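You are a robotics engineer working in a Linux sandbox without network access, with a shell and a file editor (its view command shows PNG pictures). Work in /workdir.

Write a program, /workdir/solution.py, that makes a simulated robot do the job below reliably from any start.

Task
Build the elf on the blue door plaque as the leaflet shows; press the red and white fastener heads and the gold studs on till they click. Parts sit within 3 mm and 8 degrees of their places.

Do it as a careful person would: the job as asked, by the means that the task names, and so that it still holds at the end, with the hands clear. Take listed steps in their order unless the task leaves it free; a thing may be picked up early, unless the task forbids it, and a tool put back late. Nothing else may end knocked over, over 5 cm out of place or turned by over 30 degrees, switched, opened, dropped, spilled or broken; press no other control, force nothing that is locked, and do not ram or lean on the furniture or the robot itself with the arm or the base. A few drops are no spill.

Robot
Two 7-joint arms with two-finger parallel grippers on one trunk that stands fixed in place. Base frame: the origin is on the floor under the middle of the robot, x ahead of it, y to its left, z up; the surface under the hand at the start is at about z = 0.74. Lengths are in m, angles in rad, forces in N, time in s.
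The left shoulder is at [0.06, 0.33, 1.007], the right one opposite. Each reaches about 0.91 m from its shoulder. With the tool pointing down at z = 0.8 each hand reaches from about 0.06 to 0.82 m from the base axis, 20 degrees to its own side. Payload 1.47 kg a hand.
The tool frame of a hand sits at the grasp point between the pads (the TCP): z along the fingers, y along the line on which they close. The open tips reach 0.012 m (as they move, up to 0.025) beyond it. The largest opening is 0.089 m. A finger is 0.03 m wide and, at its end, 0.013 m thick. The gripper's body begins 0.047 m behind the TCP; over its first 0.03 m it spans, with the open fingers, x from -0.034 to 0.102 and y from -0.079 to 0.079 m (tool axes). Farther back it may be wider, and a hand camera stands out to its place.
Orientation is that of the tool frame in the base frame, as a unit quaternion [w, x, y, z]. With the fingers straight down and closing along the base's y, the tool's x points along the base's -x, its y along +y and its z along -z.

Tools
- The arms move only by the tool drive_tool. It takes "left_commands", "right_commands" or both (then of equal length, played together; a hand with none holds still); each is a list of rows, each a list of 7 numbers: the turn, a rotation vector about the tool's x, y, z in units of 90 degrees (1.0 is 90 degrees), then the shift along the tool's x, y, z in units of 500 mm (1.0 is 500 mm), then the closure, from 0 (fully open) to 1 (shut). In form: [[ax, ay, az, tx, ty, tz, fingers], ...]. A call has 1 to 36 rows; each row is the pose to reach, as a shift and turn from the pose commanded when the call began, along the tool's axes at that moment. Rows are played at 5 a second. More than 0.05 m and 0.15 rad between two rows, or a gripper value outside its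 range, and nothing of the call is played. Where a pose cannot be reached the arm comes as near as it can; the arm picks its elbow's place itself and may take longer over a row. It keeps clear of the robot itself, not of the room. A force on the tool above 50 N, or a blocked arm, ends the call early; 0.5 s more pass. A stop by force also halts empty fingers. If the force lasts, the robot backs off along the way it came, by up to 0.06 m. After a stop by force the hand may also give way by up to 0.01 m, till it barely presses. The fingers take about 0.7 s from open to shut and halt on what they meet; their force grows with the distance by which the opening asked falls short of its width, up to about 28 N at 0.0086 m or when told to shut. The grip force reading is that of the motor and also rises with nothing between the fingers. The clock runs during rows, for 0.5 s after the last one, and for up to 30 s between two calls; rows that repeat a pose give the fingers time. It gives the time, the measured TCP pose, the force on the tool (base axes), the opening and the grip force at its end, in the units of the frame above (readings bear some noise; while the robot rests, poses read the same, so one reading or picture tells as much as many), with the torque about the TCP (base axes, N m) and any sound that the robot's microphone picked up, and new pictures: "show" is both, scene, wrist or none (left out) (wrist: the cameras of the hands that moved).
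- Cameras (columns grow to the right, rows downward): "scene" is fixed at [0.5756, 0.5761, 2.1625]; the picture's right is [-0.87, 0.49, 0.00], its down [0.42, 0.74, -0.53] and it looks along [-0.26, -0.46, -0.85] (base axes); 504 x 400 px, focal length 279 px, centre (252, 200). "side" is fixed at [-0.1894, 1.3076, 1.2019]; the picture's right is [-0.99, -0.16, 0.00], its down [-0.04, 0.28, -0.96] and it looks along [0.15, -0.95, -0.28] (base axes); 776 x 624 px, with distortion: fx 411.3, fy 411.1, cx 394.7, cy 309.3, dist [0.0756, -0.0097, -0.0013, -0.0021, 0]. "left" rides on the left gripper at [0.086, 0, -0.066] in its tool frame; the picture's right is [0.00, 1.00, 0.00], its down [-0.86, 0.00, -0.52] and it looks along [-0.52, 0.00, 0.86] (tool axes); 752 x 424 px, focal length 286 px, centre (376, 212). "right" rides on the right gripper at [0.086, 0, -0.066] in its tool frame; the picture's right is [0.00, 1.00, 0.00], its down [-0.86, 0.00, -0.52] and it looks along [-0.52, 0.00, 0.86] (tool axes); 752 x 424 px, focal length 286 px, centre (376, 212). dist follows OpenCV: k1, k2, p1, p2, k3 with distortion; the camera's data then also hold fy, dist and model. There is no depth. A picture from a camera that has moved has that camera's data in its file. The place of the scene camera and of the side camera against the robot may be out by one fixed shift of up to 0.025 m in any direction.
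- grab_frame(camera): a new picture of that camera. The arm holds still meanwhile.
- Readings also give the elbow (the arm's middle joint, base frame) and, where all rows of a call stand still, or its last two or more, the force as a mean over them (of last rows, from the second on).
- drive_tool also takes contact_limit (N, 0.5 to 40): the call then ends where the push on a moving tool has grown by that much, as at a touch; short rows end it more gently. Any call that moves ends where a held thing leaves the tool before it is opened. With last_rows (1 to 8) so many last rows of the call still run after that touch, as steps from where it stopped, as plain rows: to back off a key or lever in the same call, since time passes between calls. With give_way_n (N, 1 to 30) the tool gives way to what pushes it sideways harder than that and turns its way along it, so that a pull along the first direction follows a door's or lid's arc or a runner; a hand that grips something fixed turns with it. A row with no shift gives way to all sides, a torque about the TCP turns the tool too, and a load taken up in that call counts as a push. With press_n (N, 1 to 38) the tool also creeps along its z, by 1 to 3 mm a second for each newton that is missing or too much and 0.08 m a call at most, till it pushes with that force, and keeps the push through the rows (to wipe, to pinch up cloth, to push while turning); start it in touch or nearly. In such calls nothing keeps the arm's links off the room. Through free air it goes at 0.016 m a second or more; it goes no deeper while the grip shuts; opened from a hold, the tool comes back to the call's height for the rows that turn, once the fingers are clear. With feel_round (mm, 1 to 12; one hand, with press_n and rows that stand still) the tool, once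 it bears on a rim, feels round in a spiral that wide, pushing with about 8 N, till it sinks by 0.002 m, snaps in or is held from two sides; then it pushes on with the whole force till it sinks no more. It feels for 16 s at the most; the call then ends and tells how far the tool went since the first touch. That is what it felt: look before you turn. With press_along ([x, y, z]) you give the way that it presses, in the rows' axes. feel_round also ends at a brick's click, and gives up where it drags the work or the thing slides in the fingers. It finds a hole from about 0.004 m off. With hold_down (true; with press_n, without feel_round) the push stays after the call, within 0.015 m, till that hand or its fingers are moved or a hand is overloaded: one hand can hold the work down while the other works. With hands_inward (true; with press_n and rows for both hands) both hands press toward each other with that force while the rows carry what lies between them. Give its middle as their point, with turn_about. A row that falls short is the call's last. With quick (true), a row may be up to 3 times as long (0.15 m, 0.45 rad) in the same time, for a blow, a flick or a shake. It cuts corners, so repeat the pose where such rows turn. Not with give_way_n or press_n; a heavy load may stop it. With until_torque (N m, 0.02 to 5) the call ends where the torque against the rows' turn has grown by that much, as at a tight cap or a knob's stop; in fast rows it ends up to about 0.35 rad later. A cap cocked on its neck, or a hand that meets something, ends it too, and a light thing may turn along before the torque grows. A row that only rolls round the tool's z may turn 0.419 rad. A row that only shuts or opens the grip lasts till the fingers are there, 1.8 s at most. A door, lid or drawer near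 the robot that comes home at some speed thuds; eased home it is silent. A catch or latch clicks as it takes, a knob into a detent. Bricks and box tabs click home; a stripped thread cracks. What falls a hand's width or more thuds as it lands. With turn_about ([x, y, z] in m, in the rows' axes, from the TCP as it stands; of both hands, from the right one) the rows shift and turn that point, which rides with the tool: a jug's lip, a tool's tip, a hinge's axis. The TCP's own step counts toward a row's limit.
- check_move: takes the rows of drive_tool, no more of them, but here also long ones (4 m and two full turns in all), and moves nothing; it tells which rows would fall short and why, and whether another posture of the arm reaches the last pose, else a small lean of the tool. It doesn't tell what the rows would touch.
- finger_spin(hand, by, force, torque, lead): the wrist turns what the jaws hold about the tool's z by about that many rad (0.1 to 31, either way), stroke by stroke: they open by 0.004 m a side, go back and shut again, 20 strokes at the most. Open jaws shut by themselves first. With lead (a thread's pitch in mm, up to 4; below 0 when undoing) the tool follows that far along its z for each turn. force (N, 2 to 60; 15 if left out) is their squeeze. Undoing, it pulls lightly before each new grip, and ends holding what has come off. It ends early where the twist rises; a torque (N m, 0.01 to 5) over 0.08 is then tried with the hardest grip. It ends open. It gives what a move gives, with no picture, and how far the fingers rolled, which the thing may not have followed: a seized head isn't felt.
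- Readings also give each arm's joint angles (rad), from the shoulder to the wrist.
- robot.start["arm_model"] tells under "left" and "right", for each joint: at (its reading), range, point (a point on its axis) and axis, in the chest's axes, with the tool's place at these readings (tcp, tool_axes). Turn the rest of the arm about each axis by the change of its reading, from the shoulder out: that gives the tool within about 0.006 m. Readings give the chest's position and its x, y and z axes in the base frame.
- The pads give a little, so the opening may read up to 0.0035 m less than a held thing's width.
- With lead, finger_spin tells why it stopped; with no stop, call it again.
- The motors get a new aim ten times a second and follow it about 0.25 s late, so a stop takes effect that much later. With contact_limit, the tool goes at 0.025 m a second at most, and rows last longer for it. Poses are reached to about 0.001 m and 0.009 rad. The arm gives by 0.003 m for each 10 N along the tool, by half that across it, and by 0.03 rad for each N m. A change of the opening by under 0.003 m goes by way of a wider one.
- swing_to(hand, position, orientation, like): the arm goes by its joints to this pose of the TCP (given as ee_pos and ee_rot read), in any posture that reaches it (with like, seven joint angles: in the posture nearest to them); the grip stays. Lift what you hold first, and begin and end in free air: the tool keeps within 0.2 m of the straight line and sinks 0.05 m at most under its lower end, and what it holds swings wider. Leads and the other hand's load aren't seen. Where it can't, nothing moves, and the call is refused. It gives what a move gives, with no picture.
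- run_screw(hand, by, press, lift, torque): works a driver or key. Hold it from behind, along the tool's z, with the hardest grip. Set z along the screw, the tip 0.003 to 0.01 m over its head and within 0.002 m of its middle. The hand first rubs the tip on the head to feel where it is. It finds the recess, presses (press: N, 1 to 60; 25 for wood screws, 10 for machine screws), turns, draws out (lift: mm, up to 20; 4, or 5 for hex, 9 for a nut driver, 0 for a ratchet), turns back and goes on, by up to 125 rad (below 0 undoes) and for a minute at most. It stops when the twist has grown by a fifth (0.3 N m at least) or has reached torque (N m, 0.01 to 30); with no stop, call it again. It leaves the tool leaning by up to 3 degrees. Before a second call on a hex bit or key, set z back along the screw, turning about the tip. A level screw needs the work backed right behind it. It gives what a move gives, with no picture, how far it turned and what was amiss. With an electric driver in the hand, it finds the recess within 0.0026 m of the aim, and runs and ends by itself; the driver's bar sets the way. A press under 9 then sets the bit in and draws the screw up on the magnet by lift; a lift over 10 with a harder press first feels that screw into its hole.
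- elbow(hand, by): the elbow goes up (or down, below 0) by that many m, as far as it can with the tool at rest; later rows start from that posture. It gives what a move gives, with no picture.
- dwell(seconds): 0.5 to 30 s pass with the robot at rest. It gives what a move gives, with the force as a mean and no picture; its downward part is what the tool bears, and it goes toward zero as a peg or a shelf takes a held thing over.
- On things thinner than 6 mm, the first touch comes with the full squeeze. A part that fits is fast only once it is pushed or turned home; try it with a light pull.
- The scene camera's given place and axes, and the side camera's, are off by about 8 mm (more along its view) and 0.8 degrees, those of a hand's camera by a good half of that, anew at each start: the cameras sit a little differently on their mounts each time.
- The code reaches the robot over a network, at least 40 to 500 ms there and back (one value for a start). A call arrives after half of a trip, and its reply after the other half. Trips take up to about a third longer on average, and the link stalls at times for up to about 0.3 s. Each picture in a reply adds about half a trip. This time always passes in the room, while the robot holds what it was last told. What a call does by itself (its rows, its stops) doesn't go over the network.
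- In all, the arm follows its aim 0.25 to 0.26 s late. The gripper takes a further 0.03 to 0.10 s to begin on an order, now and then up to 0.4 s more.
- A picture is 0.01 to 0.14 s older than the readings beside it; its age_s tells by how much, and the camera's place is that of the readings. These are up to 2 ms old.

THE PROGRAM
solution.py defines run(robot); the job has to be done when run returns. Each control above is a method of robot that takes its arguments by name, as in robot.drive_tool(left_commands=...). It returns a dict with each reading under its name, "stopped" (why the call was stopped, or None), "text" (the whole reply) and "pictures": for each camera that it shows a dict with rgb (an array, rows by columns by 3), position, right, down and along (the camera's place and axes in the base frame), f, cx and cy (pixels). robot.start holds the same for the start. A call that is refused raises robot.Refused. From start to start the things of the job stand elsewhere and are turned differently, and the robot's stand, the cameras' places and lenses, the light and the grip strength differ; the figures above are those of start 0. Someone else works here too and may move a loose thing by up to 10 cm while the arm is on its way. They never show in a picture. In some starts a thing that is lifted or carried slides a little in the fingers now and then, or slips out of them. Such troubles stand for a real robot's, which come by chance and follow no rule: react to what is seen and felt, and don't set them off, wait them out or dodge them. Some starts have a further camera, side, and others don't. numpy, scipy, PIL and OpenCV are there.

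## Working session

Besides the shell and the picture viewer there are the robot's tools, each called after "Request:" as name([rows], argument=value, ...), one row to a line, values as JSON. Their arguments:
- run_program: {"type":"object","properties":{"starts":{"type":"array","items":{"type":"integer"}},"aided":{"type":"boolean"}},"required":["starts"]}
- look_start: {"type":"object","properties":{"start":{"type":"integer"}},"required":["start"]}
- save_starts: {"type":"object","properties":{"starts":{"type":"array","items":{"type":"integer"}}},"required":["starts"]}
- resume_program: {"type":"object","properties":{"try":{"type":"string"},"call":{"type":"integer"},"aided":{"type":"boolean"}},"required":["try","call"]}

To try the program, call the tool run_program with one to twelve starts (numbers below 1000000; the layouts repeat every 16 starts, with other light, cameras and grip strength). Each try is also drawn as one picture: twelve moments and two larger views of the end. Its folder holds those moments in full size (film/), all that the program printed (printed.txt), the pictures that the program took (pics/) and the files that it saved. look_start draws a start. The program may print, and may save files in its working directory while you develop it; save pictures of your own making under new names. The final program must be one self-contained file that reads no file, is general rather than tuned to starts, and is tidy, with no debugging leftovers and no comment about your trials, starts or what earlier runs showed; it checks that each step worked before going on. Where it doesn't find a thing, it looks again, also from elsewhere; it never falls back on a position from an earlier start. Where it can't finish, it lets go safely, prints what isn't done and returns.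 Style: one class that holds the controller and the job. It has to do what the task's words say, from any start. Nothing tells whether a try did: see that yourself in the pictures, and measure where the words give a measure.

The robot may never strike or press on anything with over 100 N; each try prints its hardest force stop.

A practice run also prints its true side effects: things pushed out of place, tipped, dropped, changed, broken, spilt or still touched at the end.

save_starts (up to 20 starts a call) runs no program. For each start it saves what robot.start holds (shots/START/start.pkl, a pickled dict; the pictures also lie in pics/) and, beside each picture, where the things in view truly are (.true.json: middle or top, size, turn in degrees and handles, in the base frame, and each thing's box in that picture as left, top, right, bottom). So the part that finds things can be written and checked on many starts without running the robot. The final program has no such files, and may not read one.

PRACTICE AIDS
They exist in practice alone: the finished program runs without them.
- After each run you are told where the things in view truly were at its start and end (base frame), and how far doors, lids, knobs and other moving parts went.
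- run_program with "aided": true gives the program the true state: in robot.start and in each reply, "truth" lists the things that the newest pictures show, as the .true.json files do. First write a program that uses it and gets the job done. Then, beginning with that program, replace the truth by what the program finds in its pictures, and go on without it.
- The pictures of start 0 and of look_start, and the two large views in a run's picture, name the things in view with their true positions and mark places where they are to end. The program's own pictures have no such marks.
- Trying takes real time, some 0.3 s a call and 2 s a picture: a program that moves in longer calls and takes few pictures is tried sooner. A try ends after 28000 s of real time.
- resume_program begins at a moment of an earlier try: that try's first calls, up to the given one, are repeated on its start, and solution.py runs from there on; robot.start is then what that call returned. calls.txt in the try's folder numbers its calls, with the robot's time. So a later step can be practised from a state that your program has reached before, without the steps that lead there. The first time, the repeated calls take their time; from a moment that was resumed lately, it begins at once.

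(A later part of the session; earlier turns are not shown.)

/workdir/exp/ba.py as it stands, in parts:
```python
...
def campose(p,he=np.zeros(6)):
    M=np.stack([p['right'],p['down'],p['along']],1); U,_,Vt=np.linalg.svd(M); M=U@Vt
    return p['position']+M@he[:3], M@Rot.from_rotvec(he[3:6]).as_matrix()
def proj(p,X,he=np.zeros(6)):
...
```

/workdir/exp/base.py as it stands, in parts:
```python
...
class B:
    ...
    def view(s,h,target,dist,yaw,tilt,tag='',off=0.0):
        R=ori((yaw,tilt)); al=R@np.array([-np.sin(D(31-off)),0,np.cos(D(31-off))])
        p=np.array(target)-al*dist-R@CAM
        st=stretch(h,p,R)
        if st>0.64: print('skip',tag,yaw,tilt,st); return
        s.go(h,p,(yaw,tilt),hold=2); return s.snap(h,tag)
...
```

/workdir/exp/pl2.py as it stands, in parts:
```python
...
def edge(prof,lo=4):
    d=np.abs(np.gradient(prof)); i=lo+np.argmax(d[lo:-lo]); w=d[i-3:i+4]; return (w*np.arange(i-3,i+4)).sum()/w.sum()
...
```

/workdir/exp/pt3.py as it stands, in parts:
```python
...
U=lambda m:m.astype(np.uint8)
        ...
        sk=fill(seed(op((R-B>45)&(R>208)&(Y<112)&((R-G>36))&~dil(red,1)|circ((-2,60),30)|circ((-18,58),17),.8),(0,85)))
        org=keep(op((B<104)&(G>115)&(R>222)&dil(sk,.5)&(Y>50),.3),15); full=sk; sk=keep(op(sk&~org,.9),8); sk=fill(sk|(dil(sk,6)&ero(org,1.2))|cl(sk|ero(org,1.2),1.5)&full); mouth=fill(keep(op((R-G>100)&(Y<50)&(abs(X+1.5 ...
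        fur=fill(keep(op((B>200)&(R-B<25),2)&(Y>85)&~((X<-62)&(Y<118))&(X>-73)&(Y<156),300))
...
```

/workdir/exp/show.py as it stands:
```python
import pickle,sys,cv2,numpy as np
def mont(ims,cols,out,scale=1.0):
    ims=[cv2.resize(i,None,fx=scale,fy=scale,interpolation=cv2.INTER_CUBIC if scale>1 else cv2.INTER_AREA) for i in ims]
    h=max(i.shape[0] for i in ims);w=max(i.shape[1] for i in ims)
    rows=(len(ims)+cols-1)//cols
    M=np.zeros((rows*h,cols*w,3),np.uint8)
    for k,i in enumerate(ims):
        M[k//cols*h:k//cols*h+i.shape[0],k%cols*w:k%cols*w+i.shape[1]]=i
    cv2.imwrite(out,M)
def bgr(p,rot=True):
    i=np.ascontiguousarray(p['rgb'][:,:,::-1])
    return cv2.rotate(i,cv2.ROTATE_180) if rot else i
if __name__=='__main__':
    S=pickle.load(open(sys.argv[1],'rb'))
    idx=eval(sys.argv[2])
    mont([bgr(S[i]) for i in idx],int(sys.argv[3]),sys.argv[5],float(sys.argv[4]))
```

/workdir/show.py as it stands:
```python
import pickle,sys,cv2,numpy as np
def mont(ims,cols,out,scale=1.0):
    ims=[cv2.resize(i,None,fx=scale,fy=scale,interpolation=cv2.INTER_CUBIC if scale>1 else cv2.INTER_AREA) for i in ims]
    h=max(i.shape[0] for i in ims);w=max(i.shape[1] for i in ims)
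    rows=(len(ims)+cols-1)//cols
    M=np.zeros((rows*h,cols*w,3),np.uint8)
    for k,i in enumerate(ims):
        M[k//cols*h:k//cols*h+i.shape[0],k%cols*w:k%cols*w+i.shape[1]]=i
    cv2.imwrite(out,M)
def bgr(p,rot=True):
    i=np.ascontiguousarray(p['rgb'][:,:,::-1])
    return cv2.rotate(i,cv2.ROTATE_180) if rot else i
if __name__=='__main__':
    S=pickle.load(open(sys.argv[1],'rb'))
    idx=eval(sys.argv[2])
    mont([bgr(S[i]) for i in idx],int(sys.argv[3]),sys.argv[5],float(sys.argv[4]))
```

View /workdir/v/a.png

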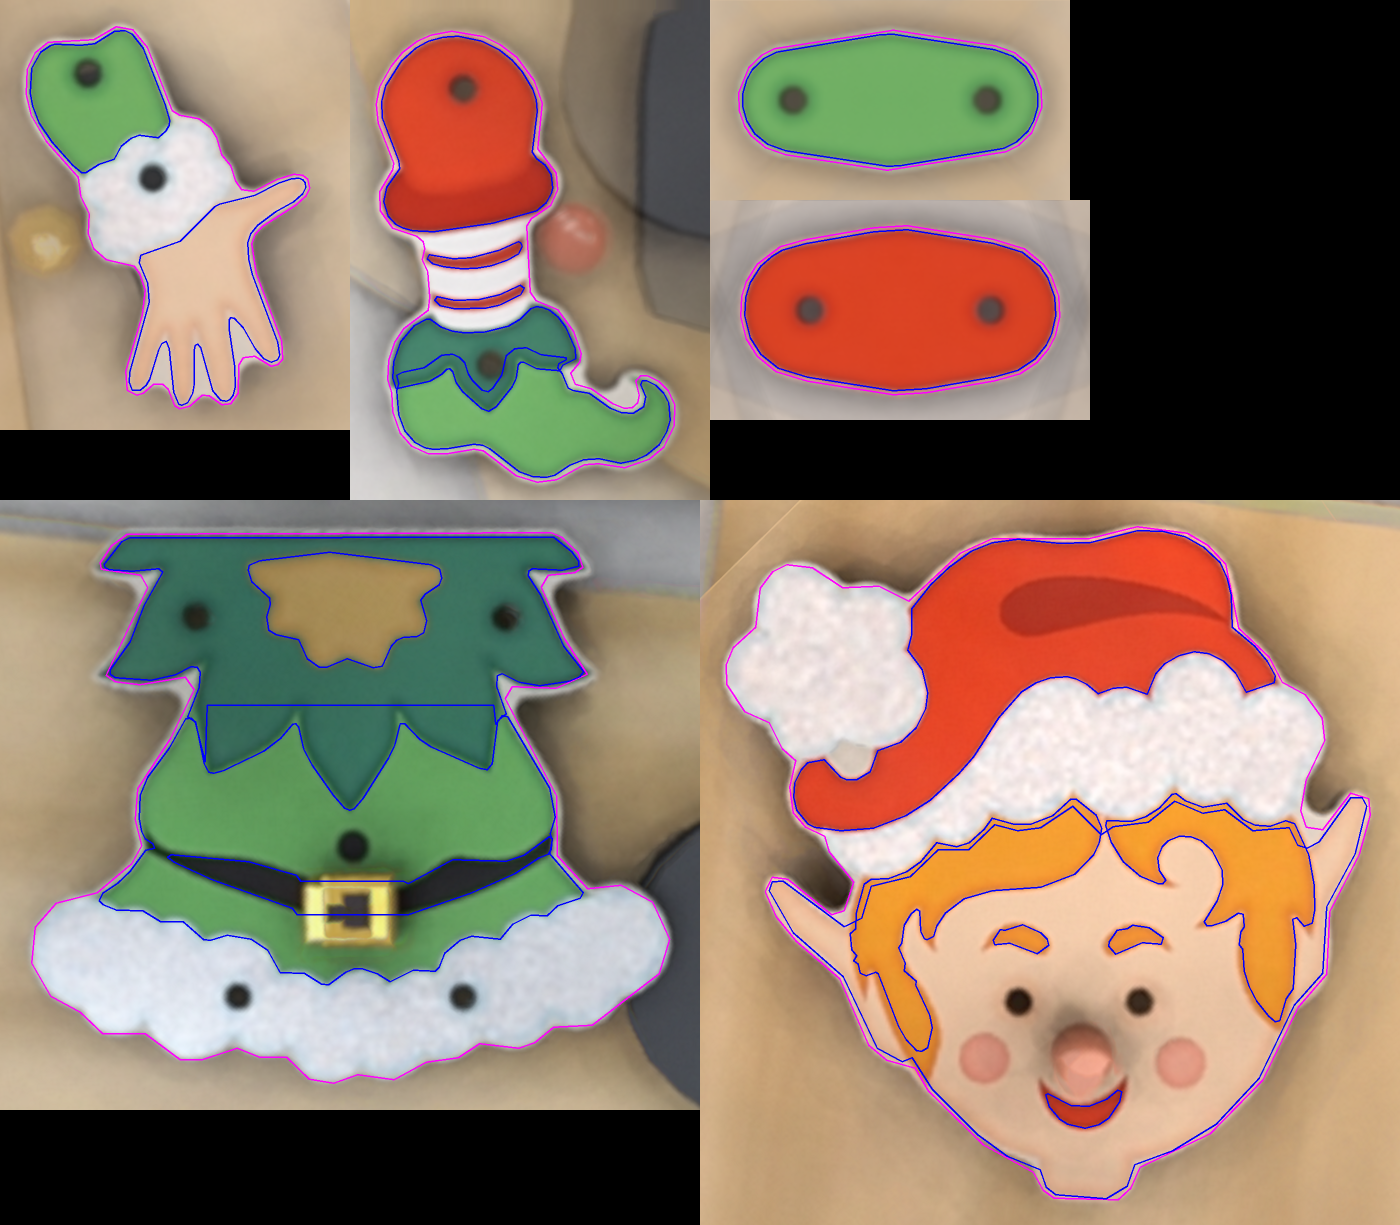

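```bash
cd /workdir; mkdir -p src; sed -i 's/(G>115)&(R>222)/(G>110)\&(R>200)/' exp/pt3.py; python3 exp/pt3.py > /dev/null
cat > exp/export.py <<'E'
import pickle,numpy as np,textwrap
polys=pickle.load(open('exp/polys.pkl','rb')); V,P=pickle.load(open('exp/ba4.pkl','rb'))
cnt=np.bincount(np.concatenate([v['j'] for v in V]),minlength=len(P)); P=P[cnt>=5]
from scipy.spatial import cKDTree
d=cKDTree(P).query(P,2)[0][:,1]; print(len(P),(d<0.004).sum()); P=P[(d>0.0036)&(abs(P[:,0])<0.122)&(abs(P[:,1])<0.162)]; P=P[np.lexsort((P[:,0],-(P[:,1]*50).round()))]
def pts(a,k): return ' '.join('%d,%d'%tuple(np.round(p*k)) for p in a)
def wrap(t,first,rest): return textwrap.fill(t,118,initial_indent=first,subsequent_indent=rest)
o=['# The snow flakes printed on the plaque: x,y in the plaque\'s frame, in units of 0.01 mm.','FLAKES = """',wrap(pts(P,1e5),'    ','    '),'"""','',
'# The print of each flat part as coloured polygons, painted in this order: x,y in units of 0.1 mm. "card" is the','# outline. Hand and boot are those for the plaque\'s +x side; the other two are their mirror images.','PRINTS = {']
for k in('sleeve','thigh','hand','boot','tunic','head'):
    o.append('    "%s": """'%k)
    for n,a in polys[k]: o.append(wrap(n+': '+pts(a,10)+';','        ','            '))
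    o.append('    """,')
o.append('}'); open('src/05_data.py','w').write('\n'.join(o)+'\n')
E
python3 exp/export.py; wc src/05_data.py
cat > src/00_head.py <<'E'
"""Build the elf on the door plaque, in the leaflet's order.

Lengths are in m and angles in rad unless a comment says otherwise. Poses are 4x4 matrices. The plaque's frame has its
origin in the middle of the plaque's face, y toward the elf's head and z up. A flat part's frame lies in its printed
face.
"""
from types import SimpleNamespace as Record

import cv2
import numpy as np
from scipy.optimize import least_squares
from scipy.spatial import cKDTree
from scipy.spatial.transform import Rotation

MM = 0.001
DEG = np.pi / 180

# The robot.
SIDE = {"left": 1, "right": -1}
OTHER = {"left": "right", "right": "left"}
DOWN = np.diag([-1.0, 1.0, -1.0])
FULL_OPENING = 0.089
PAD_HALF = 0.015
FINGER_THICK = 0.013
CAMERA_PLACE = np.array([0.086, 0.0, -0.066])
CAMERA_SLANT = 31 * DEG

# The kit.
TABLE_Z = 0.740
BOARD_Z = TABLE_Z + 6 * MM
FOAM_Z = TABLE_Z + 15 * MM
PLAQUE_Z = TABLE_Z + 14 * MM
PLAQUE_HALF = np.array([0.125, 0.165])
THICK = 5.5 * MM
HOLE_RADIUS = 2.75 * MM
PEG_RADIUS = 2.4 * MM
CAP_RADIUS = 7 * MM
CAP_HEIGHT = 11 * MM

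# Pegs on the plaque's +x side, in mm: x, y and the height of the tip.
PEGS = {"shoulder": (31.0, 26.4, 17.7), "elbow": (67.65, 13.3, 17.7), "wrist": (80.4, -7.35, 13.0),
        "hip": (22.5, -49.15, 17.7), "knee": (32.6, -83.8, 17.7), "ankle": (38.2, -138.8, 17.7)}
EYE_PEGS = ((-14.25, 64.6, 19.0), (9.85, 64.6, 19.0))

# Holes of the flat parts, in mm.
HOLES = {"sleeve": ((-19.45, 0), (19.45, 0)), "thigh": ((-18.05, 0), (18.05, 0)),
         "hand": ((67.55, 13.45), (80.55, -7.6)), "boot": ((32.6, -83.75), (38.2, -138.85)),
         "tunic": ((-31, 26.4), (31, 26.4), (-22.5, -49.15), (22.5, -49.15)), "head": ((-14.25, 64.6), (9.85, 64.6))}

# Raised knobs, in mm: middle, half sizes and height.
KNOBS = {"tunic": ((0.0, -32.3), (9.0, 7.0), 10.5), "head": ((-1.4, 53.6), (6.0, 6.0), 12.5)}

PAINT = {"card": (225, 222, 220), "green": (112, 174, 100), "pine": (64, 120, 100), "red": (218, 68, 38),
         "skin": (230, 190, 160), "orange": (240, 155, 50), "tan": (185, 152, 92), "black": (42, 42, 44),
         "hole": (55, 52, 50)}

E
cat > src/10_geometry.py <<'E'


# ---------------------------------------------------------------- geometry

def pose(turn=None, shift=(0, 0, 0)):
    matrix = np.eye(4)
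    matrix[:3, :3] = np.eye(3) if turn is None else turn
    matrix[:3, 3] = shift
    return matrix


def flat_pose(x, y, z, yaw):
    return pose(Rotation.from_euler("z", yaw).as_matrix(), (x, y, z))


def nudge(six):
    """The pose for a shift followed by a rotation vector."""
    return pose(Rotation.from_rotvec(six[3:6]).as_matrix(), six[:3])


def as_six(matrix):
    return np.r_[matrix[:3, 3], Rotation.from_matrix(matrix[:3, :3]).as_rotvec()]


def inv(matrix):
    return pose(matrix[:3, :3].T, -matrix[:3, :3].T @ matrix[:3, 3])


def moved(matrix, shift):
    return pose(matrix[:3, :3], matrix[:3, 3] + shift)


def raised(matrix, height):
    return moved(matrix, (0, 0, height))


def apply(matrix, points):
    """Carry points into the outer frame; points with two coordinates have z = 0."""
    points = np.asarray(points, float)
    return points @ matrix[:3, :points.shape[-1]].T + matrix[:3, 3]


def yaw_of(matrix):
    return np.arctan2(matrix[1, 0], matrix[0, 0])


def slope_of(matrix):
    return np.arccos(np.clip(matrix[2, 2], -1, 1))


def wrap(angle):
    return (angle + np.pi) % (2 * np.pi) - np.pi


def heading(angle):
    return np.stack([np.cos(angle), np.sin(angle)], -1)


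def unit(vectors):
    return vectors / (np.linalg.norm(vectors, axis=-1, keepdims=True) + 1e-12)


def tool_turn(yaw, tilt, roll=0.0):
    """A tool orientation: yaw 0 has the camera toward the robot, and a positive tilt lifts the camera's side."""
    return Rotation.from_euler("ZYX", (yaw, tilt, roll)).as_matrix() @ DOWN


def tool_angles(tool):
    return Rotation.from_matrix(tool[:3, :3] @ DOWN).as_euler("ZYX")


def tip_depth(opening):
    """How far the finger tips reach beyond the TCP; the fingers swing on links 0.055 m long."""
    return np.sqrt(0.055 ** 2 - (0.0355 - (FULL_OPENING - opening) / 2) ** 2) - 0.030


def number_pairs(text):
    return np.array([pair.split(",") for pair in text.split()], float)


def disc(radius):
    return cv2.getStructuringElement(cv2.MORPH_ELLIPSE, (2 * int(round(radius)) + 1,) * 2)


def fill(image, polygon, value):
    cv2.fillPoly(image, [np.round(np.asarray(polygon) * 16).astype(np.int32)], value, shift=4)


def circle(middle, radius, count=32):
    return np.asarray(middle) + radius * heading(np.arange(count) * 2 * np.pi / count)


def sample(image, points, outside=0.0):
    """Bilinear values of an image at pixel places of any shape."""
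    flat = np.asarray(points, np.float32).reshape(-1, 2)
    flat = np.pad(flat, ((0, -len(flat) % 512), (0, 0))).reshape(-1, 512, 2)
    values = cv2.remap(image, flat, None, cv2.INTER_LINEAR, borderValue=(outside,) * 4)
    shape = np.shape(points)[:-1]
    return values.reshape(-1, *image.shape[2:])[:int(np.prod(shape))].reshape(shape + image.shape[2:])


def ground_grid(middle, half, step):
    """A square-celled grid over the table; columns run along x and rows along y."""
    count = np.ceil(np.broadcast_to(half, 2) / step).astype(int)
    corner = np.asarray(middle[:2]) - count * step
    xy = np.stack(np.meshgrid(*(corner[k] + np.arange(2 * count[k] + 1) * step for k in (0, 1))), -1)
    return Record(corner=corner, step=step, xy=xy, shape=xy.shape[:2])


def cells(grid, points):
    return (np.asarray(points)[..., :2] - grid.corner) / grid.step


# ---------------------------------------------------------------- cameras

def project(view, points):
    local = apply(inv(view.camera), points)
    return local[..., :2] / np.maximum(local[..., 2:], 1e-3) * view.f + view.centre


def rays(view, pixels):
    flat = (np.asarray(pixels, float) - view.centre) / view.f
    return unit(np.concatenate([flat, np.ones_like(flat[..., :1])], -1) @ view.camera[:3, :3].T)


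def on_level(view, pixels, z):
    """Where the rays through these pixels meet the height z."""
    way, eye = rays(view, pixels), view.camera[:3, 3]
    return eye + way * ((z - eye[2]) / np.minimum(way[..., 2:], -1e-3))


def free_mask(view):
    """1 where the picture isn't hidden by the hand's own fingers."""
    mask = np.ones(view.rgb.shape[:2], np.uint8)
    tip, inner = tip_depth(view.opening), view.opening / 2
    for side in (-1, 1):
        finger = [(x * PAD_HALF, side * (inner + y), tip - back) for x in (-1, 1)
                  for y, back in ((0, 0), (FINGER_THICK, 0), (0, 0.07), (0.027, 0.04))]
        link = [(x * 0.02, side * y, tip - back) for x in (-1, 1)
                for y, back in ((inner, 0.045), (inner + 0.036, 0.04), (0.015, 0.085), (0.075, 0.075))]
        for body in (finger, link):
            fill(mask, cv2.convexHull(project(view, apply(view.tool, body)).astype(np.float32))[:, 0], 0)
    mask[[0, -1]] = mask[:, [0, -1]] = 0
    return cv2.erode(mask, disc(3)).astype(np.float32)


def from_above(view, grid, z):
    """The picture redrawn on a level grid at height z, and where it shows anything."""
    pixels = project(view, np.dstack([grid.xy, np.full(grid.shape, z)])).astype(np.float32)
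    coarse = grid.step * view.f / max(view.camera[2, 3] - z, 0.05)
    rgb = cv2.GaussianBlur(view.rgb, (0, 0), 0.4 * coarse) if coarse > 1.3 else view.rgb
    return cv2.remap(rgb, pixels, None, cv2.INTER_LINEAR), cv2.remap(view.free, pixels, None, cv2.INTER_LINEAR) > 0.9


def tint(rgb):
    """Red against green and green against blue, both nearly free of brightness."""
    rgb = np.asarray(rgb, np.float32)
    return (rgb[..., :2] - rgb[..., 1:]) / (rgb.sum(-1, keepdims=True) + 40)


# ---------------------------------------------------------------- the plaque

FLAKE_PLACES = number_pairs(FLAKES) * 0.01 * MM


def find_flakes(view):
    """Pixel places of small white spots on blue."""
    grey = view.rgb @ np.float32([0.6, 0.4, 0.0])
    ground = cv2.morphologyEx(cv2.GaussianBlur(grey, (0, 0), 0.8), cv2.MORPH_OPEN, np.ones((15, 15), np.uint8))
    bright = cv2.GaussianBlur(grey - ground, (0, 0), 0.7) > 20
    count, labels, boxes, _ = cv2.connectedComponentsWithStats(bright.astype(np.uint8))
    spots = []
    for label in range(1, count):
        x, y, w, h, area = boxes[label]
        if not 2 <= area <= 190 or min(x, y) < 4 or x + w > grey.shape[1] - 4 or y + h > grey.shape[0] - 4:
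            continue
        window = np.s_[y - 3:y + h + 3, x - 3:x + w + 3]
        spot = cv2.dilate((labels[window] == label).astype(np.uint8), np.ones((3, 3), np.uint8)) > 0
        ring = view.rgb[window][~spot]
        if np.mean(ring[:, 2] > 1.12 * ring[:, 0]) < 0.95 or ring[:, 0].std() > 11:
            continue
        weight = np.clip(grey[window] - np.median(grey[window][~spot]), 0, None) * spot
        rows, columns = np.mgrid[window]
        spots.append(np.array([(weight * columns).sum(), (weight * rows).sum()]) / weight.sum())
    return np.reshape(spots, (-1, 2))


def plaque_from_flakes(view, guess=None, slack=6 * MM):
    """The plaque's pose as this one picture shows it, with the matched flakes and their pixels; or None."""
    pixels = find_flakes(view)
    if len(pixels) < 9:
        return None
    level = PLAQUE_Z if guess is None else guess[2, 3]
    seen = on_level(view, pixels, level)[:, :2] @ (1, 1j)
    model = FLAKE_PLACES @ (1, 1j)
    if guess is None:
        yaws, scales, origin, span = np.arange(0, 360, 2) * DEG, np.arange(0.92, 1.09, 0.02), np.median(seen), 0.2
    else:
        turns = np.arange(-(slack // (4 * MM)), slack // (4 * MM) + 1)
        yaws, scales, origin, span = yaw_of(guess) + turns * 1.5 * DEG, (1.0,), guess[:2, 3] @ (1, 1j), slack
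    size = 2.5 * MM if guess is None or slack > 8 * MM else 1.2 * MM
    bins = int(2 * span / size) + 2
    best = (0,)
    for factor in (scale * np.exp(1j * yaw) for yaw in yaws for scale in scales):
        offsets = (seen[:, None] - factor * model - origin).ravel()
        offsets = offsets[np.maximum(abs(offsets.real), abs(offsets.imag)) < span]
        index = ((offsets.real + span) // size * bins + (offsets.imag + span) // size).astype(int)
        votes = np.bincount(index, minlength=bins * bins).reshape(bins, bins)
        votes = votes[1:, 1:] + votes[:-1, 1:] + votes[1:, :-1] + votes[:-1, :-1]
        if votes.max() > best[0]:
            cell = (np.array(np.unravel_index(votes.argmax(), votes.shape)) + 1) * size - span
            best = (votes.max(), factor * model + origin + cell @ (1, 1j))
    if best[0] < 8:
        return None
    expected = project(view, np.c_[best[1].real, best[1].imag, np.full(len(model), level)])
    intrinsic = np.array([[view.f, 0, view.centre[0]], [0, view.f, view.centre[1]], [0, 0, 1]])
    points = np.c_[FLAKE_PLACES, np.zeros(len(model))]
    per_mm = view.f * MM / (view.camera[2, 3] - level)
    for reach in (max(3.5 * per_mm, 4), max(2.5 * per_mm, 3), 2.0, 1.0, 0.7):
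        distance, nearest = cKDTree(expected).query(pixels)
        good = distance < reach
        if good.sum() < 9:
            return None
        _, turn, shift = cv2.solvePnP(points[nearest[good]], pixels[good], intrinsic, None, flags=cv2.SOLVEPNP_SQPNP)
        turn, shift = cv2.solvePnPRefineLM(points[nearest[good]], pixels[good], intrinsic, None, turn, shift)
        expected = cv2.projectPoints(points, turn, shift, intrinsic, None)[0][:, 0]
    found = view.camera @ nudge(np.r_[shift[:, 0], turn[:, 0]])
    if slope_of(found) > 6 * DEG or abs(found[2, 3] - level) > 0.03 or good.sum() < (18 if guess is None else 9):
        return None
    return Record(pose=found, points=FLAKE_PLACES[nearest[good]], pixels=pixels[good])


# ---------------------------------------------------------------- flat parts

def make_drawing(kind, mirrored=False):
    """A part's outline, holes and colour edges, in a frame whose origin is the middle of its holes."""
    flip = np.array([-1 if mirrored else 1, 1])
    origin = np.mean(HOLES[kind], 0) * flip * MM
    holes = np.array(HOLES[kind]) * flip * MM - origin
    layers = [(entry.split(":")[0].strip(), number_pairs(entry.split(":")[1]) * flip * 0.1 * MM - origin)
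              for entry in PRINTS[kind].split(";")[:-1]]
    layers += [("hole", circle(hole, HOLE_RADIUS)) for hole in holes]
    outline = layers[0][1]
    low, high = outline.min(0), outline.max(0)
    grid = ground_grid((low + high) / 2, (high - low) / 2 + 6 * MM, 0.125 * MM)
    names = ["outside"] + list(PAINT)
    labels = np.zeros(grid.shape, np.uint8)
    for name, polygon in layers:
        fill(labels, cells(grid, polygon), names.index(name))
    colours = np.float32([(0, 0, 0)] + list(PAINT.values()))
    depth = cv2.distanceTransform((labels > 0).astype(np.uint8), cv2.DIST_L2, 5) * grid.step
    knob = None
    if kind in KNOBS:
        middle, half, height = (np.array(value) * MM for value in KNOBS[kind])
        knob = Record(middle=middle - origin, half=half, height=float(height))

    def look_up(image, points):
        column, row = np.round(cells(grid, points)).astype(int).T
        return image[row, column]

    edges = []
    for name, polygon in layers[1:]:
        ring = np.vstack([polygon, polygon[:1]])
        along = np.r_[0, np.cumsum(np.linalg.norm(np.diff(ring, axis=0), axis=1))]
        steps = np.arange(0, along[-1], (0.7 if name == "hole" else 1.2) * MM)
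        behind, points, ahead = (np.stack([np.interp((steps + d) % along[-1], along, ring[:, k]) for k in (0, 1)], 1)
                                 for d in (-0.7 * MM, 0, 0.7 * MM))
        normals = unit(ahead - behind) @ np.array([[0, -1], [1, 0]])
        normals *= np.sign(cv2.contourArea(polygon.astype(np.float32), oriented=True))
        inner, outer = look_up(labels, points - 0.4 * MM * normals), look_up(labels, points + 0.4 * MM * normals)
        keep = (inner == names.index(name)) & (outer < inner) & (look_up(labels, points - 1.5 * MM * normals) == inner)
        rim = look_up(depth, points) < 1.8 * MM
        keep &= np.where(rim, name != "skin", look_up(labels, points + 1.5 * MM * normals) == outer)
        if knob:
            keep &= (abs(points - knob.middle) > knob.half + 4 * MM).any(1)
        change = colours[np.maximum(outer, 1)] - colours[inner]
        # The white rim is too thin to be told from what lies beyond it by brightness, so only colour counts there.
        axis = np.where(rim[:, None], np.sign(change[:, :1] - change[:, 1:2]) * np.array([1, -1, 0]), change)
        edges.append(np.c_[points, normals, axis / ((axis * change).sum(1, keepdims=True) + 1e-9), rim][keep])
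    edges = np.vstack(edges)
    inside = grid.xy[::8, ::8][labels[::8, ::8] > 0]
    return Record(kind=kind, name=kind + (" (mirrored)" if mirrored else ""), origin=origin, holes=holes, knob=knob,
                  outline=outline, middle=inside.mean(0), points=edges[:, :2], normals=edges[:, 2:4],
                  axes=edges[:, 4:7], rim=edges[:, 7], grid=grid, rgb=colours[labels], inside=labels > 0,
                  symmetric=kind in ("sleeve", "thigh"), stamps={})


def appearance(rgb):
    """Channels for matching a part's print against a picture."""
    return np.dstack([tint(rgb) * np.float32([5, 3]), 0.45 * np.log(rgb.mean(-1) + 40)]).astype(np.float32)


def stamp(drawing, yaw, step):
    """Weights and appearance of a part turned by yaw, on a grid centred on the part's middle."""
    key = (round(yaw / DEG), step)
    if key not in drawing.stamps:
        if step not in drawing.stamps:
            share = cv2.GaussianBlur(drawing.inside.astype(np.float32), (0, 0), 0.45 * step / drawing.grid.step)
            paint = cv2.GaussianBlur(drawing.rgb, (0, 0), 0.45 * step / drawing.grid.step)
            drawing.stamps[step] = np.dstack([appearance(paint / np.maximum(share, 0.01)[..., None]), share])
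        reach = np.linalg.norm(drawing.outline - drawing.middle, axis=1).max()
        xy = ground_grid((0, 0), reach, step).xy @ flat_pose(0, 0, 0, yaw)[:2, :2] + drawing.middle
        values = sample(drawing.stamps[step], cells(drawing.grid, xy))
        weight = np.clip(2 * values[..., 3] - 1, 0, 1)
        drawing.stamps[key] = (weight / weight.sum(), values[..., :3])
    return drawing.stamps[key]


def match_print(view, drawing, middle, reach, z, yaws=None, count=1):
    """The best level poses of a part whose middle is within reach of a point, each with its misfit."""
    step = 2.5 * MM if drawing.knob else 1.5 * MM
    if yaws is None:
        yaws = np.arange(0, 180 if drawing.symmetric else 360, 8) * DEG
    half = len(stamp(drawing, 0, step)[0]) // 2
    places = ground_grid(middle, reach, step)
    grid = ground_grid(middle, (np.array(places.shape[::-1]) // 2 + half - 0.5) * step, step)
    rgb, seen = from_above(view, grid, z)
    looks = appearance(rgb)
    misfits = []
    for yaw in yaws:
        weight, paint = stamp(drawing, round(wrap(yaw) / (2 * DEG)) * 2 * DEG, step)
        image = np.dstack([looks, (looks ** 2).sum(-1), seen]) * seen[..., None]
        kernel = np.dstack([-2 * paint, np.ones_like(weight), (paint ** 2).sum(-1) - 0.2]) * weight[..., None]
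        misfits.append(0.2 + sum(cv2.matchTemplate(np.float32(image[..., part]), np.float32(kernel[..., part]),
                                                   cv2.TM_CCORR) for part in (np.s_[:3], np.s_[3:])))
    misfits = np.array(misfits)
    least, found = misfits.min(0), []
    for _ in range(count):
        row, column = np.unravel_index(least.argmin(), least.shape)
        spot = flat_pose(*places.xy[row, column], z, yaws[misfits[:, row, column].argmin()])
        found.append((float(least[row, column]), spot @ pose(None, (*-drawing.middle, 0))))
        least[np.linalg.norm(places.xy - places.xy[row, column], axis=-1) < 0.02] = np.inf
    return found


def edge_offsets(view, drawing, part, reach):
    """Look along each edge's normal for the expected change of colour."""
    spots = project(view, apply(part, drawing.points))
    tangents = project(view, apply(part, drawing.points + drawing.normals[:, ::-1] * (-MM, MM))) - spots
    outward = project(view, apply(part, drawing.points + drawing.normals * MM)) - spots
    normals = unit(tangents[:, ::-1] * (-1, 1))
    normals *= np.sign((normals * outward).sum(1))[:, None]
    steps = np.arange(-reach - 1.5, reach + 1.6, 0.5)
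    line = spots[:, None] + normals[:, None] * steps[:, None]
    profile = (sample(view.rgb, line) * drawing.axes[:, None]).sum(-1)
    slope = profile[:, 4:] - profile[:, :-4]
    steps = steps[2:-2]
    peak = np.argmax(slope[:, 1:-1] * (1 - 0.4 * (steps[1:-1] / reach) ** 2), 1) + 1
    before, top, after = (slope[np.arange(len(peak)), peak + k] for k in (-1, 0, 1))
    offset = steps[peak] + 0.5 * np.clip((after - before) / (2 * np.maximum(2 * top - before - after, 1e-6)), -1, 1)
    visible = sample(view.free, spots) > 0.9
    found = visible & (top > 0.2) & (top >= before - 0.02) & (top >= after - 0.02)
    return Record(targets=spots + normals * offset[:, None], normals=normals, offset=offset, visible=visible,
                  found=found)


def fit_print(views, drawing, guess, spread=(0.02, 0.02, 0.008, 0.2, 0.2, 0.5), reaches=(6, 6, 4, 3, 2, 1.5, 1.5)):
    """Refine a part's pose on the colour edges. spread is how far the guess may be out, in the part's frame."""
    centre = pose(None, (*drawing.middle, 0))
    trust = np.r_[1 / np.array(spread), 1 / 0.15]
    state = np.zeros(7)

    def at(values):
        return guess @ centre @ nudge(values) @ inv(centre)

    def residuals(values, seen):
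        points = apply(at(values), drawing.points)
        return np.concatenate([(((project(view, points) - edge.targets) * edge.normals).sum(1)
                                + values[6] * drawing.rim)[edge.found] for view, edge in zip(views, seen)])

    for reach in reaches:
        seen = [edge_offsets(view, drawing, at(state), reach) for view in views]
        error = residuals(state, seen)
        if len(error) < 25:
            return Record(pose=guess, score=0.0, visible=0.0, doubt=np.full(6, np.inf))
        slopes = np.stack([(residuals(state + 1e-5 * axis, seen) - error) / 1e-5 for axis in np.eye(7)], 1)
        change = np.zeros(7)
        for _ in range(4):
            # Neighbouring edge points err alike, so each counts for less than its own scatter would suggest.
            weight = 1 / (1 + ((error + slopes @ change) / (0.22 * reach)) ** 2) ** 2 / (0.45 * reach) ** 2
            normal = slopes.T @ (slopes * weight[:, None]) + np.diag(trust ** 2)
            change = -np.linalg.solve(normal, slopes.T @ (error * weight) + trust ** 2 * state)
        state += change
    seen = [edge_offsets(view, drawing, at(state), 2) for view in views]
    visible = sum(edge.visible.sum() for edge in seen)
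    hits = sum((edge.found & (abs(edge.offset) < 0.9)).sum() for edge in seen)
    return Record(pose=at(state), score=hits / max(visible, 1), visible=visible / len(views) / len(drawing.points),
                  doubt=np.sqrt(np.diag(np.linalg.inv(normal)))[:6])
E
cat > exp/lib.py <<'E'
import glob,pickle,time
exec(''.join(open(f).read() for f in sorted(glob.glob('/workdir/src/*.py')) if int(f.split('/')[-1][:2])<40))
np.set_printoptions(precision=2,suppress=True,linewidth=200)
def oldview(p,he):
    M=np.stack([p['right'],p['down'],p['along']],1); U,_,Vt=np.linalg.svd(M)
    v=Record(rgb=p['rgb'].astype(np.float32),f=p['f'],centre=np.array([p['cx'],p['cy']])-.5,camera=pose(U@Vt,p['position'])@nudge(he),tool=pose(p['tcp'][1],p['tcp'][0]),opening=p.get('width',.089))
    v.free=free_mask(v); return v
def draw(v,fits=(),scale=1,box=None):
    im=np.clip(v.rgb[...,::-1],0,255).astype(np.uint8).copy()
    for c in cv2.findContours((v.free>.5).astype(np.uint8),cv2.RETR_LIST,cv2.CHAIN_APPROX_NONE)[0]: cv2.polylines(im,[c],True,(0,255,255))
    im=cv2.resize(im,None,fx=scale,fy=scale,interpolation=cv2.INTER_CUBIC)
    for d,T in fits:
        e=edge_offsets(v,d,T,2)
        for u,ok in zip((project(v,apply(T,d.points))+.5)*scale-.5,e.found&(abs(e.offset)<.9)): cv2.circle(im,tuple(np.int32(np.clip(u,-1e4,1e4)+.5)),max(scale//2-1,0),(255,0,0) if ok else (255,0,255),-1)
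    if box is not None:
        c=np.int32(np.clip(box[0],box[1],np.array(v.rgb.shape[1::-1])-box[1])*scale); r=box[1]*scale; im=im[c[1]-r:c[1]+r,c[0]-r:c[0]+r]
    return im
from show import mont
E
cat > exp/t1.py <<'E'
import sys; sys.path.insert(0,'exp')
from lib import *
HE,PZ=pickle.load(open('exp/he.pkl','rb'))
t=time.time(); DR={(k,m):make_drawing(k,m) for k in PRINTS for m in((False,True) if k in('hand','boot') else (False,))}; print(time.time()-t,{k:len(d.points) for k,d in DR.items()})
for s in range(0,16,3):
    st=pickle.load(open(f'shots/{s}/start.pkl','rb'))
    for h in SIDE:
        p=dict(st['pictures'][h]); q=st[h+'_ee_rot']; p['tcp']=(st[h+'_ee_pos'],Rotation.from_quat(q[1:]+q[:1]).as_matrix())
        t=time.time(); r=plaque_from_flakes(oldview(p,np.zeros(6))); print(s,h,r and (as_six(r.pose).round(3),len(r.points)),round(time.time()-t,2),end=' | ')
    print()
items={'handR':(1,9,(0.61,-0.401),-98,.746),'sleeveA':(1,12,(0.474,-0.239),-131,.751),'handL':(1,26,(0.561,0.454),-143,.76),'bootL':(1,29,(0.612,0.277),-66,.751),'thighA':(1,35,(0.476,0.562),112,.745),
'bootR':(2,9,(0.793,-0.226),120,.751),'tunic':(2,12,(0.647,-0.186),6,.76),'head':(2,32,(0.709,0.395),-78,.76)}
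ims=[]
for n,(s,i,c,yaw,z) in items.items():
    S=pickle.load(open(f'runs/004_start{s}/shots.pkl','rb'))[i:i+3]; vs=[oldview(p,HE[(s,p['hand'])]) for p in S]
    d=DR[([k for k in PRINTS if n.startswith(k)][0],n.endswith('L'))]
    t=time.time(); m=match_print(vs[0],d,c,0.04,0.753,count=2); t1=time.time()-t
    f=fit_print(vs[:1],d,m[0][1]); f=fit_print(vs,d,f.pose); print(n,[round(x[0],3) for x in m],'%.2f %.2f'%(t1,time.time()-t),'score %.2f vis %.2f'%(f.score,f.visible),as_six(f.pose)*[1e3,1e3,1e3,57.3,57.3,57.3],'slope %.1f'%(slope_of(f.pose)/DEG),f.doubt*1e3)
    for v in vs:
        g=fit_print([v],d,f.pose); print('     ',as_six(inv(f.pose)@g.pose)*[1e3,1e3,1e3,57.3,57.3,57.3],round(g.score,2),g.doubt*[1e3,1e3,1e3,57.3,57.3,57.3])
    ims.append(draw(vs[1],[(d,f.pose)],2,(project(vs[1],apply(f.pose,d.middle)),100)))
mont(ims,4,'v/a.png')
E
python3 exp/t1.py
```

```text
109 88
  125  1166 11253 src/05_data.py
0.24995970726013184 {('sleeve', False): 169, ('thigh', False): 180, ('hand', False): 185, ('hand', True): 185, ('boot', False): 397, ('boot', True): 397, ('tunic', False): 721, ('head', False): 638}
0 left None 0.25 | 0 right None 0.22 | 
3 left None 0.31 | 3 right None 0.34 | 
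6 left None 0.26 | 6 right None 0.22 | 
9 left None 0.23 | 9 right None 0.24 | 
12 left None 0.26 | 12 right None 0.35 | 
15 left None 0.44 | 15 right None 0.39 | 
handR [0.022, 0.064] 0.50 0.57 score 0.91 vis 1.00 [ 630.97 -394.81  745.75    1.47   -1.17  -98.35] slope 1.7 [ 0.04  0.05  0.23 12.12 22.01  1.37]
      [-0.08  0.6  -0.98 -1.64 -0.97  0.12] 0.92 [0.06 0.25 1.44 1.59 1.81 0.2 ]
      [-0.03 -0.13 -0.08  2.74 -0.09  0.46] 1.0 [0.08 0.08 0.66 1.54 2.77 0.15]
      [-0.17 -0.25 -2.03  0.91  3.42 -0.29] 0.97 [0.1  0.09 0.71 2.08 2.7  0.22]
sleeveA [0.01, 0.366] 0.13 0.18 score 0.99 vis 1.00 [ 475.39 -239.43  752.57   -0.84   -0.14   49.22] slope 0.8 [ 0.06  0.03  0.2  22.42 10.03  2.15]
      [-0.2   0.24  2.38  0.01  3.07 -0.27] 0.98 [0.1  0.1  1.09 3.62 1.65 0.41]
      [ 0.21 -0.07  0.93  0.02 -1.38 -0.  ] 0.99 [0.11 0.08 1.15 4.4  1.85 0.26]
      [ 0.   -0.11  0.76  2.24  0.63  0.03] 0.99 [0.19 0.12 0.65 3.12 2.49 0.48]
handL [0.009, 0.055] 0.29 0.34 score 0.96 vis 1.00 [ 564.13  434.26  758.58    0.55   -1.85 -143.13] slope 1.5 [ 0.04  0.05  0.21 10.86 20.17  1.48]
      [-0.25  0.16 -0.87  3.21  1.3  -0.6 ] 0.95 [0.13 0.1  0.56 1.48 1.9  0.32]
      [ 0.25  0.48 -3.12  1.02 -3.17  0.33] 0.96 [0.11 0.1  1.05 2.14 3.37 0.16]
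      [-0.02 -0.18 -0.08  3.49 -5.    0.02] 0.98 [0.07 0.06 0.55 1.85 2.83 0.15]
bootL [0.073, 0.599] 0.33 0.40 score 0.94 vis 1.00 [621.27 270.85 750.32   0.91   0.61 -66.55] slope 1.0 [0.03 0.03 0.1  3.57 7.59 0.88]
      [-0.1  -0.06  0.65 -0.79 -0.75 -0.05] 0.92 [0.08 0.05 0.34 0.35 0.81 0.09]
      [-0.11  0.03  0.14 -0.05 -0.   -0.05] 0.98 [0.06 0.06 0.26 0.47 0.67 0.1 ]
      [ 0.05 -0.02 -0.36 -0.15  0.82  0.01] 0.93 [0.05 0.06 0.27 0.51 0.82 0.08]
thighA [0.209, 1.449] 0.13 0.17 score 0.96 vis 1.00 [475.79 562.43 745.    -0.27   0.29 111.75] slope 0.3 [ 0.05  0.04  0.16 13.54  8.77  2.42]
      [ 0.07 -0.05 -0.03  0.71  0.14  0.03] 1.0 [0.12 0.13 0.47 1.17 1.3  0.43]
      [ 0.08  0.38  0.43 -1.95 -1.81 -0.25] 1.0 [0.1  0.07 0.78 2.64 1.49 0.27]
      [-0.08 -0.05  0.04 -2.23  0.24  0.06] 1.0 [0.11 0.08 0.66 2.43 1.6  0.29]
bootR [0.032, 0.567] 0.50 0.60 score 0.95 vis 1.00 [ 791.55 -237.1   752.32    0.41    0.08  120.53] slope 0.3 [0.03 0.03 0.12 4.21 7.78 0.96]
      [-0.04 -0.04 -0.21  0.21  0.03 -0.12] 0.93 [0.06 0.07 0.32 0.46 0.56 0.11]
      [-0.24  0.2   0.07 -0.66 -0.64  0.01] 0.98 [0.07 0.05 0.39 0.5  1.23 0.1 ]
      [ 0.11 -0.12 -0.35  0.37 -1.93 -0.05] 0.98 [0.05 0.05 0.32 0.59 1.02 0.09]
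tunic [0.058, 0.179] 0.59 0.73 score 0.90 vis 1.00 [ 645.44 -184.85  761.3    -0.32    0.04    5.47] slope 0.3 [0.03 0.03 0.11 2.97 2.98 0.71]
      [ 0.19  0.02 -0.32 -0.25 -0.19 -0.08] 0.92 [0.07 0.05 0.24 0.31 0.29 0.08]
      [-0.09  0.   -0.53  0.27  0.09 -0.01] 0.86 [0.05 0.05 0.2  0.37 0.35 0.06]
      [-0.13  0.28 -0.64 -0.09  0.03  0.1 ] 0.86 [0.06 0.05 0.25 0.29 0.27 0.08]
head [0.043, 0.467] 0.64 0.77 score 0.94 vis 1.00 [682.84 382.69 758.6    0.11   0.16 -78.74] slope 0.2 [0.03 0.02 0.08 2.35 2.72 0.59]
      [ 0.02 -0.06  0.22 -0.06  0.18  0.04] 0.94 [0.04 0.06 0.18 0.18 0.23 0.06]
      [-0.07 -0.01  0.18  0.2   0.04 -0.  ] 0.93 [0.05 0.05 0.17 0.28 0.33 0.06]
      [ 0.08 -0.07 -0.23  0.44  0.19 -0.02] 0.93 [0.05 0.04 0.14 0.28 0.33 0.06]
```

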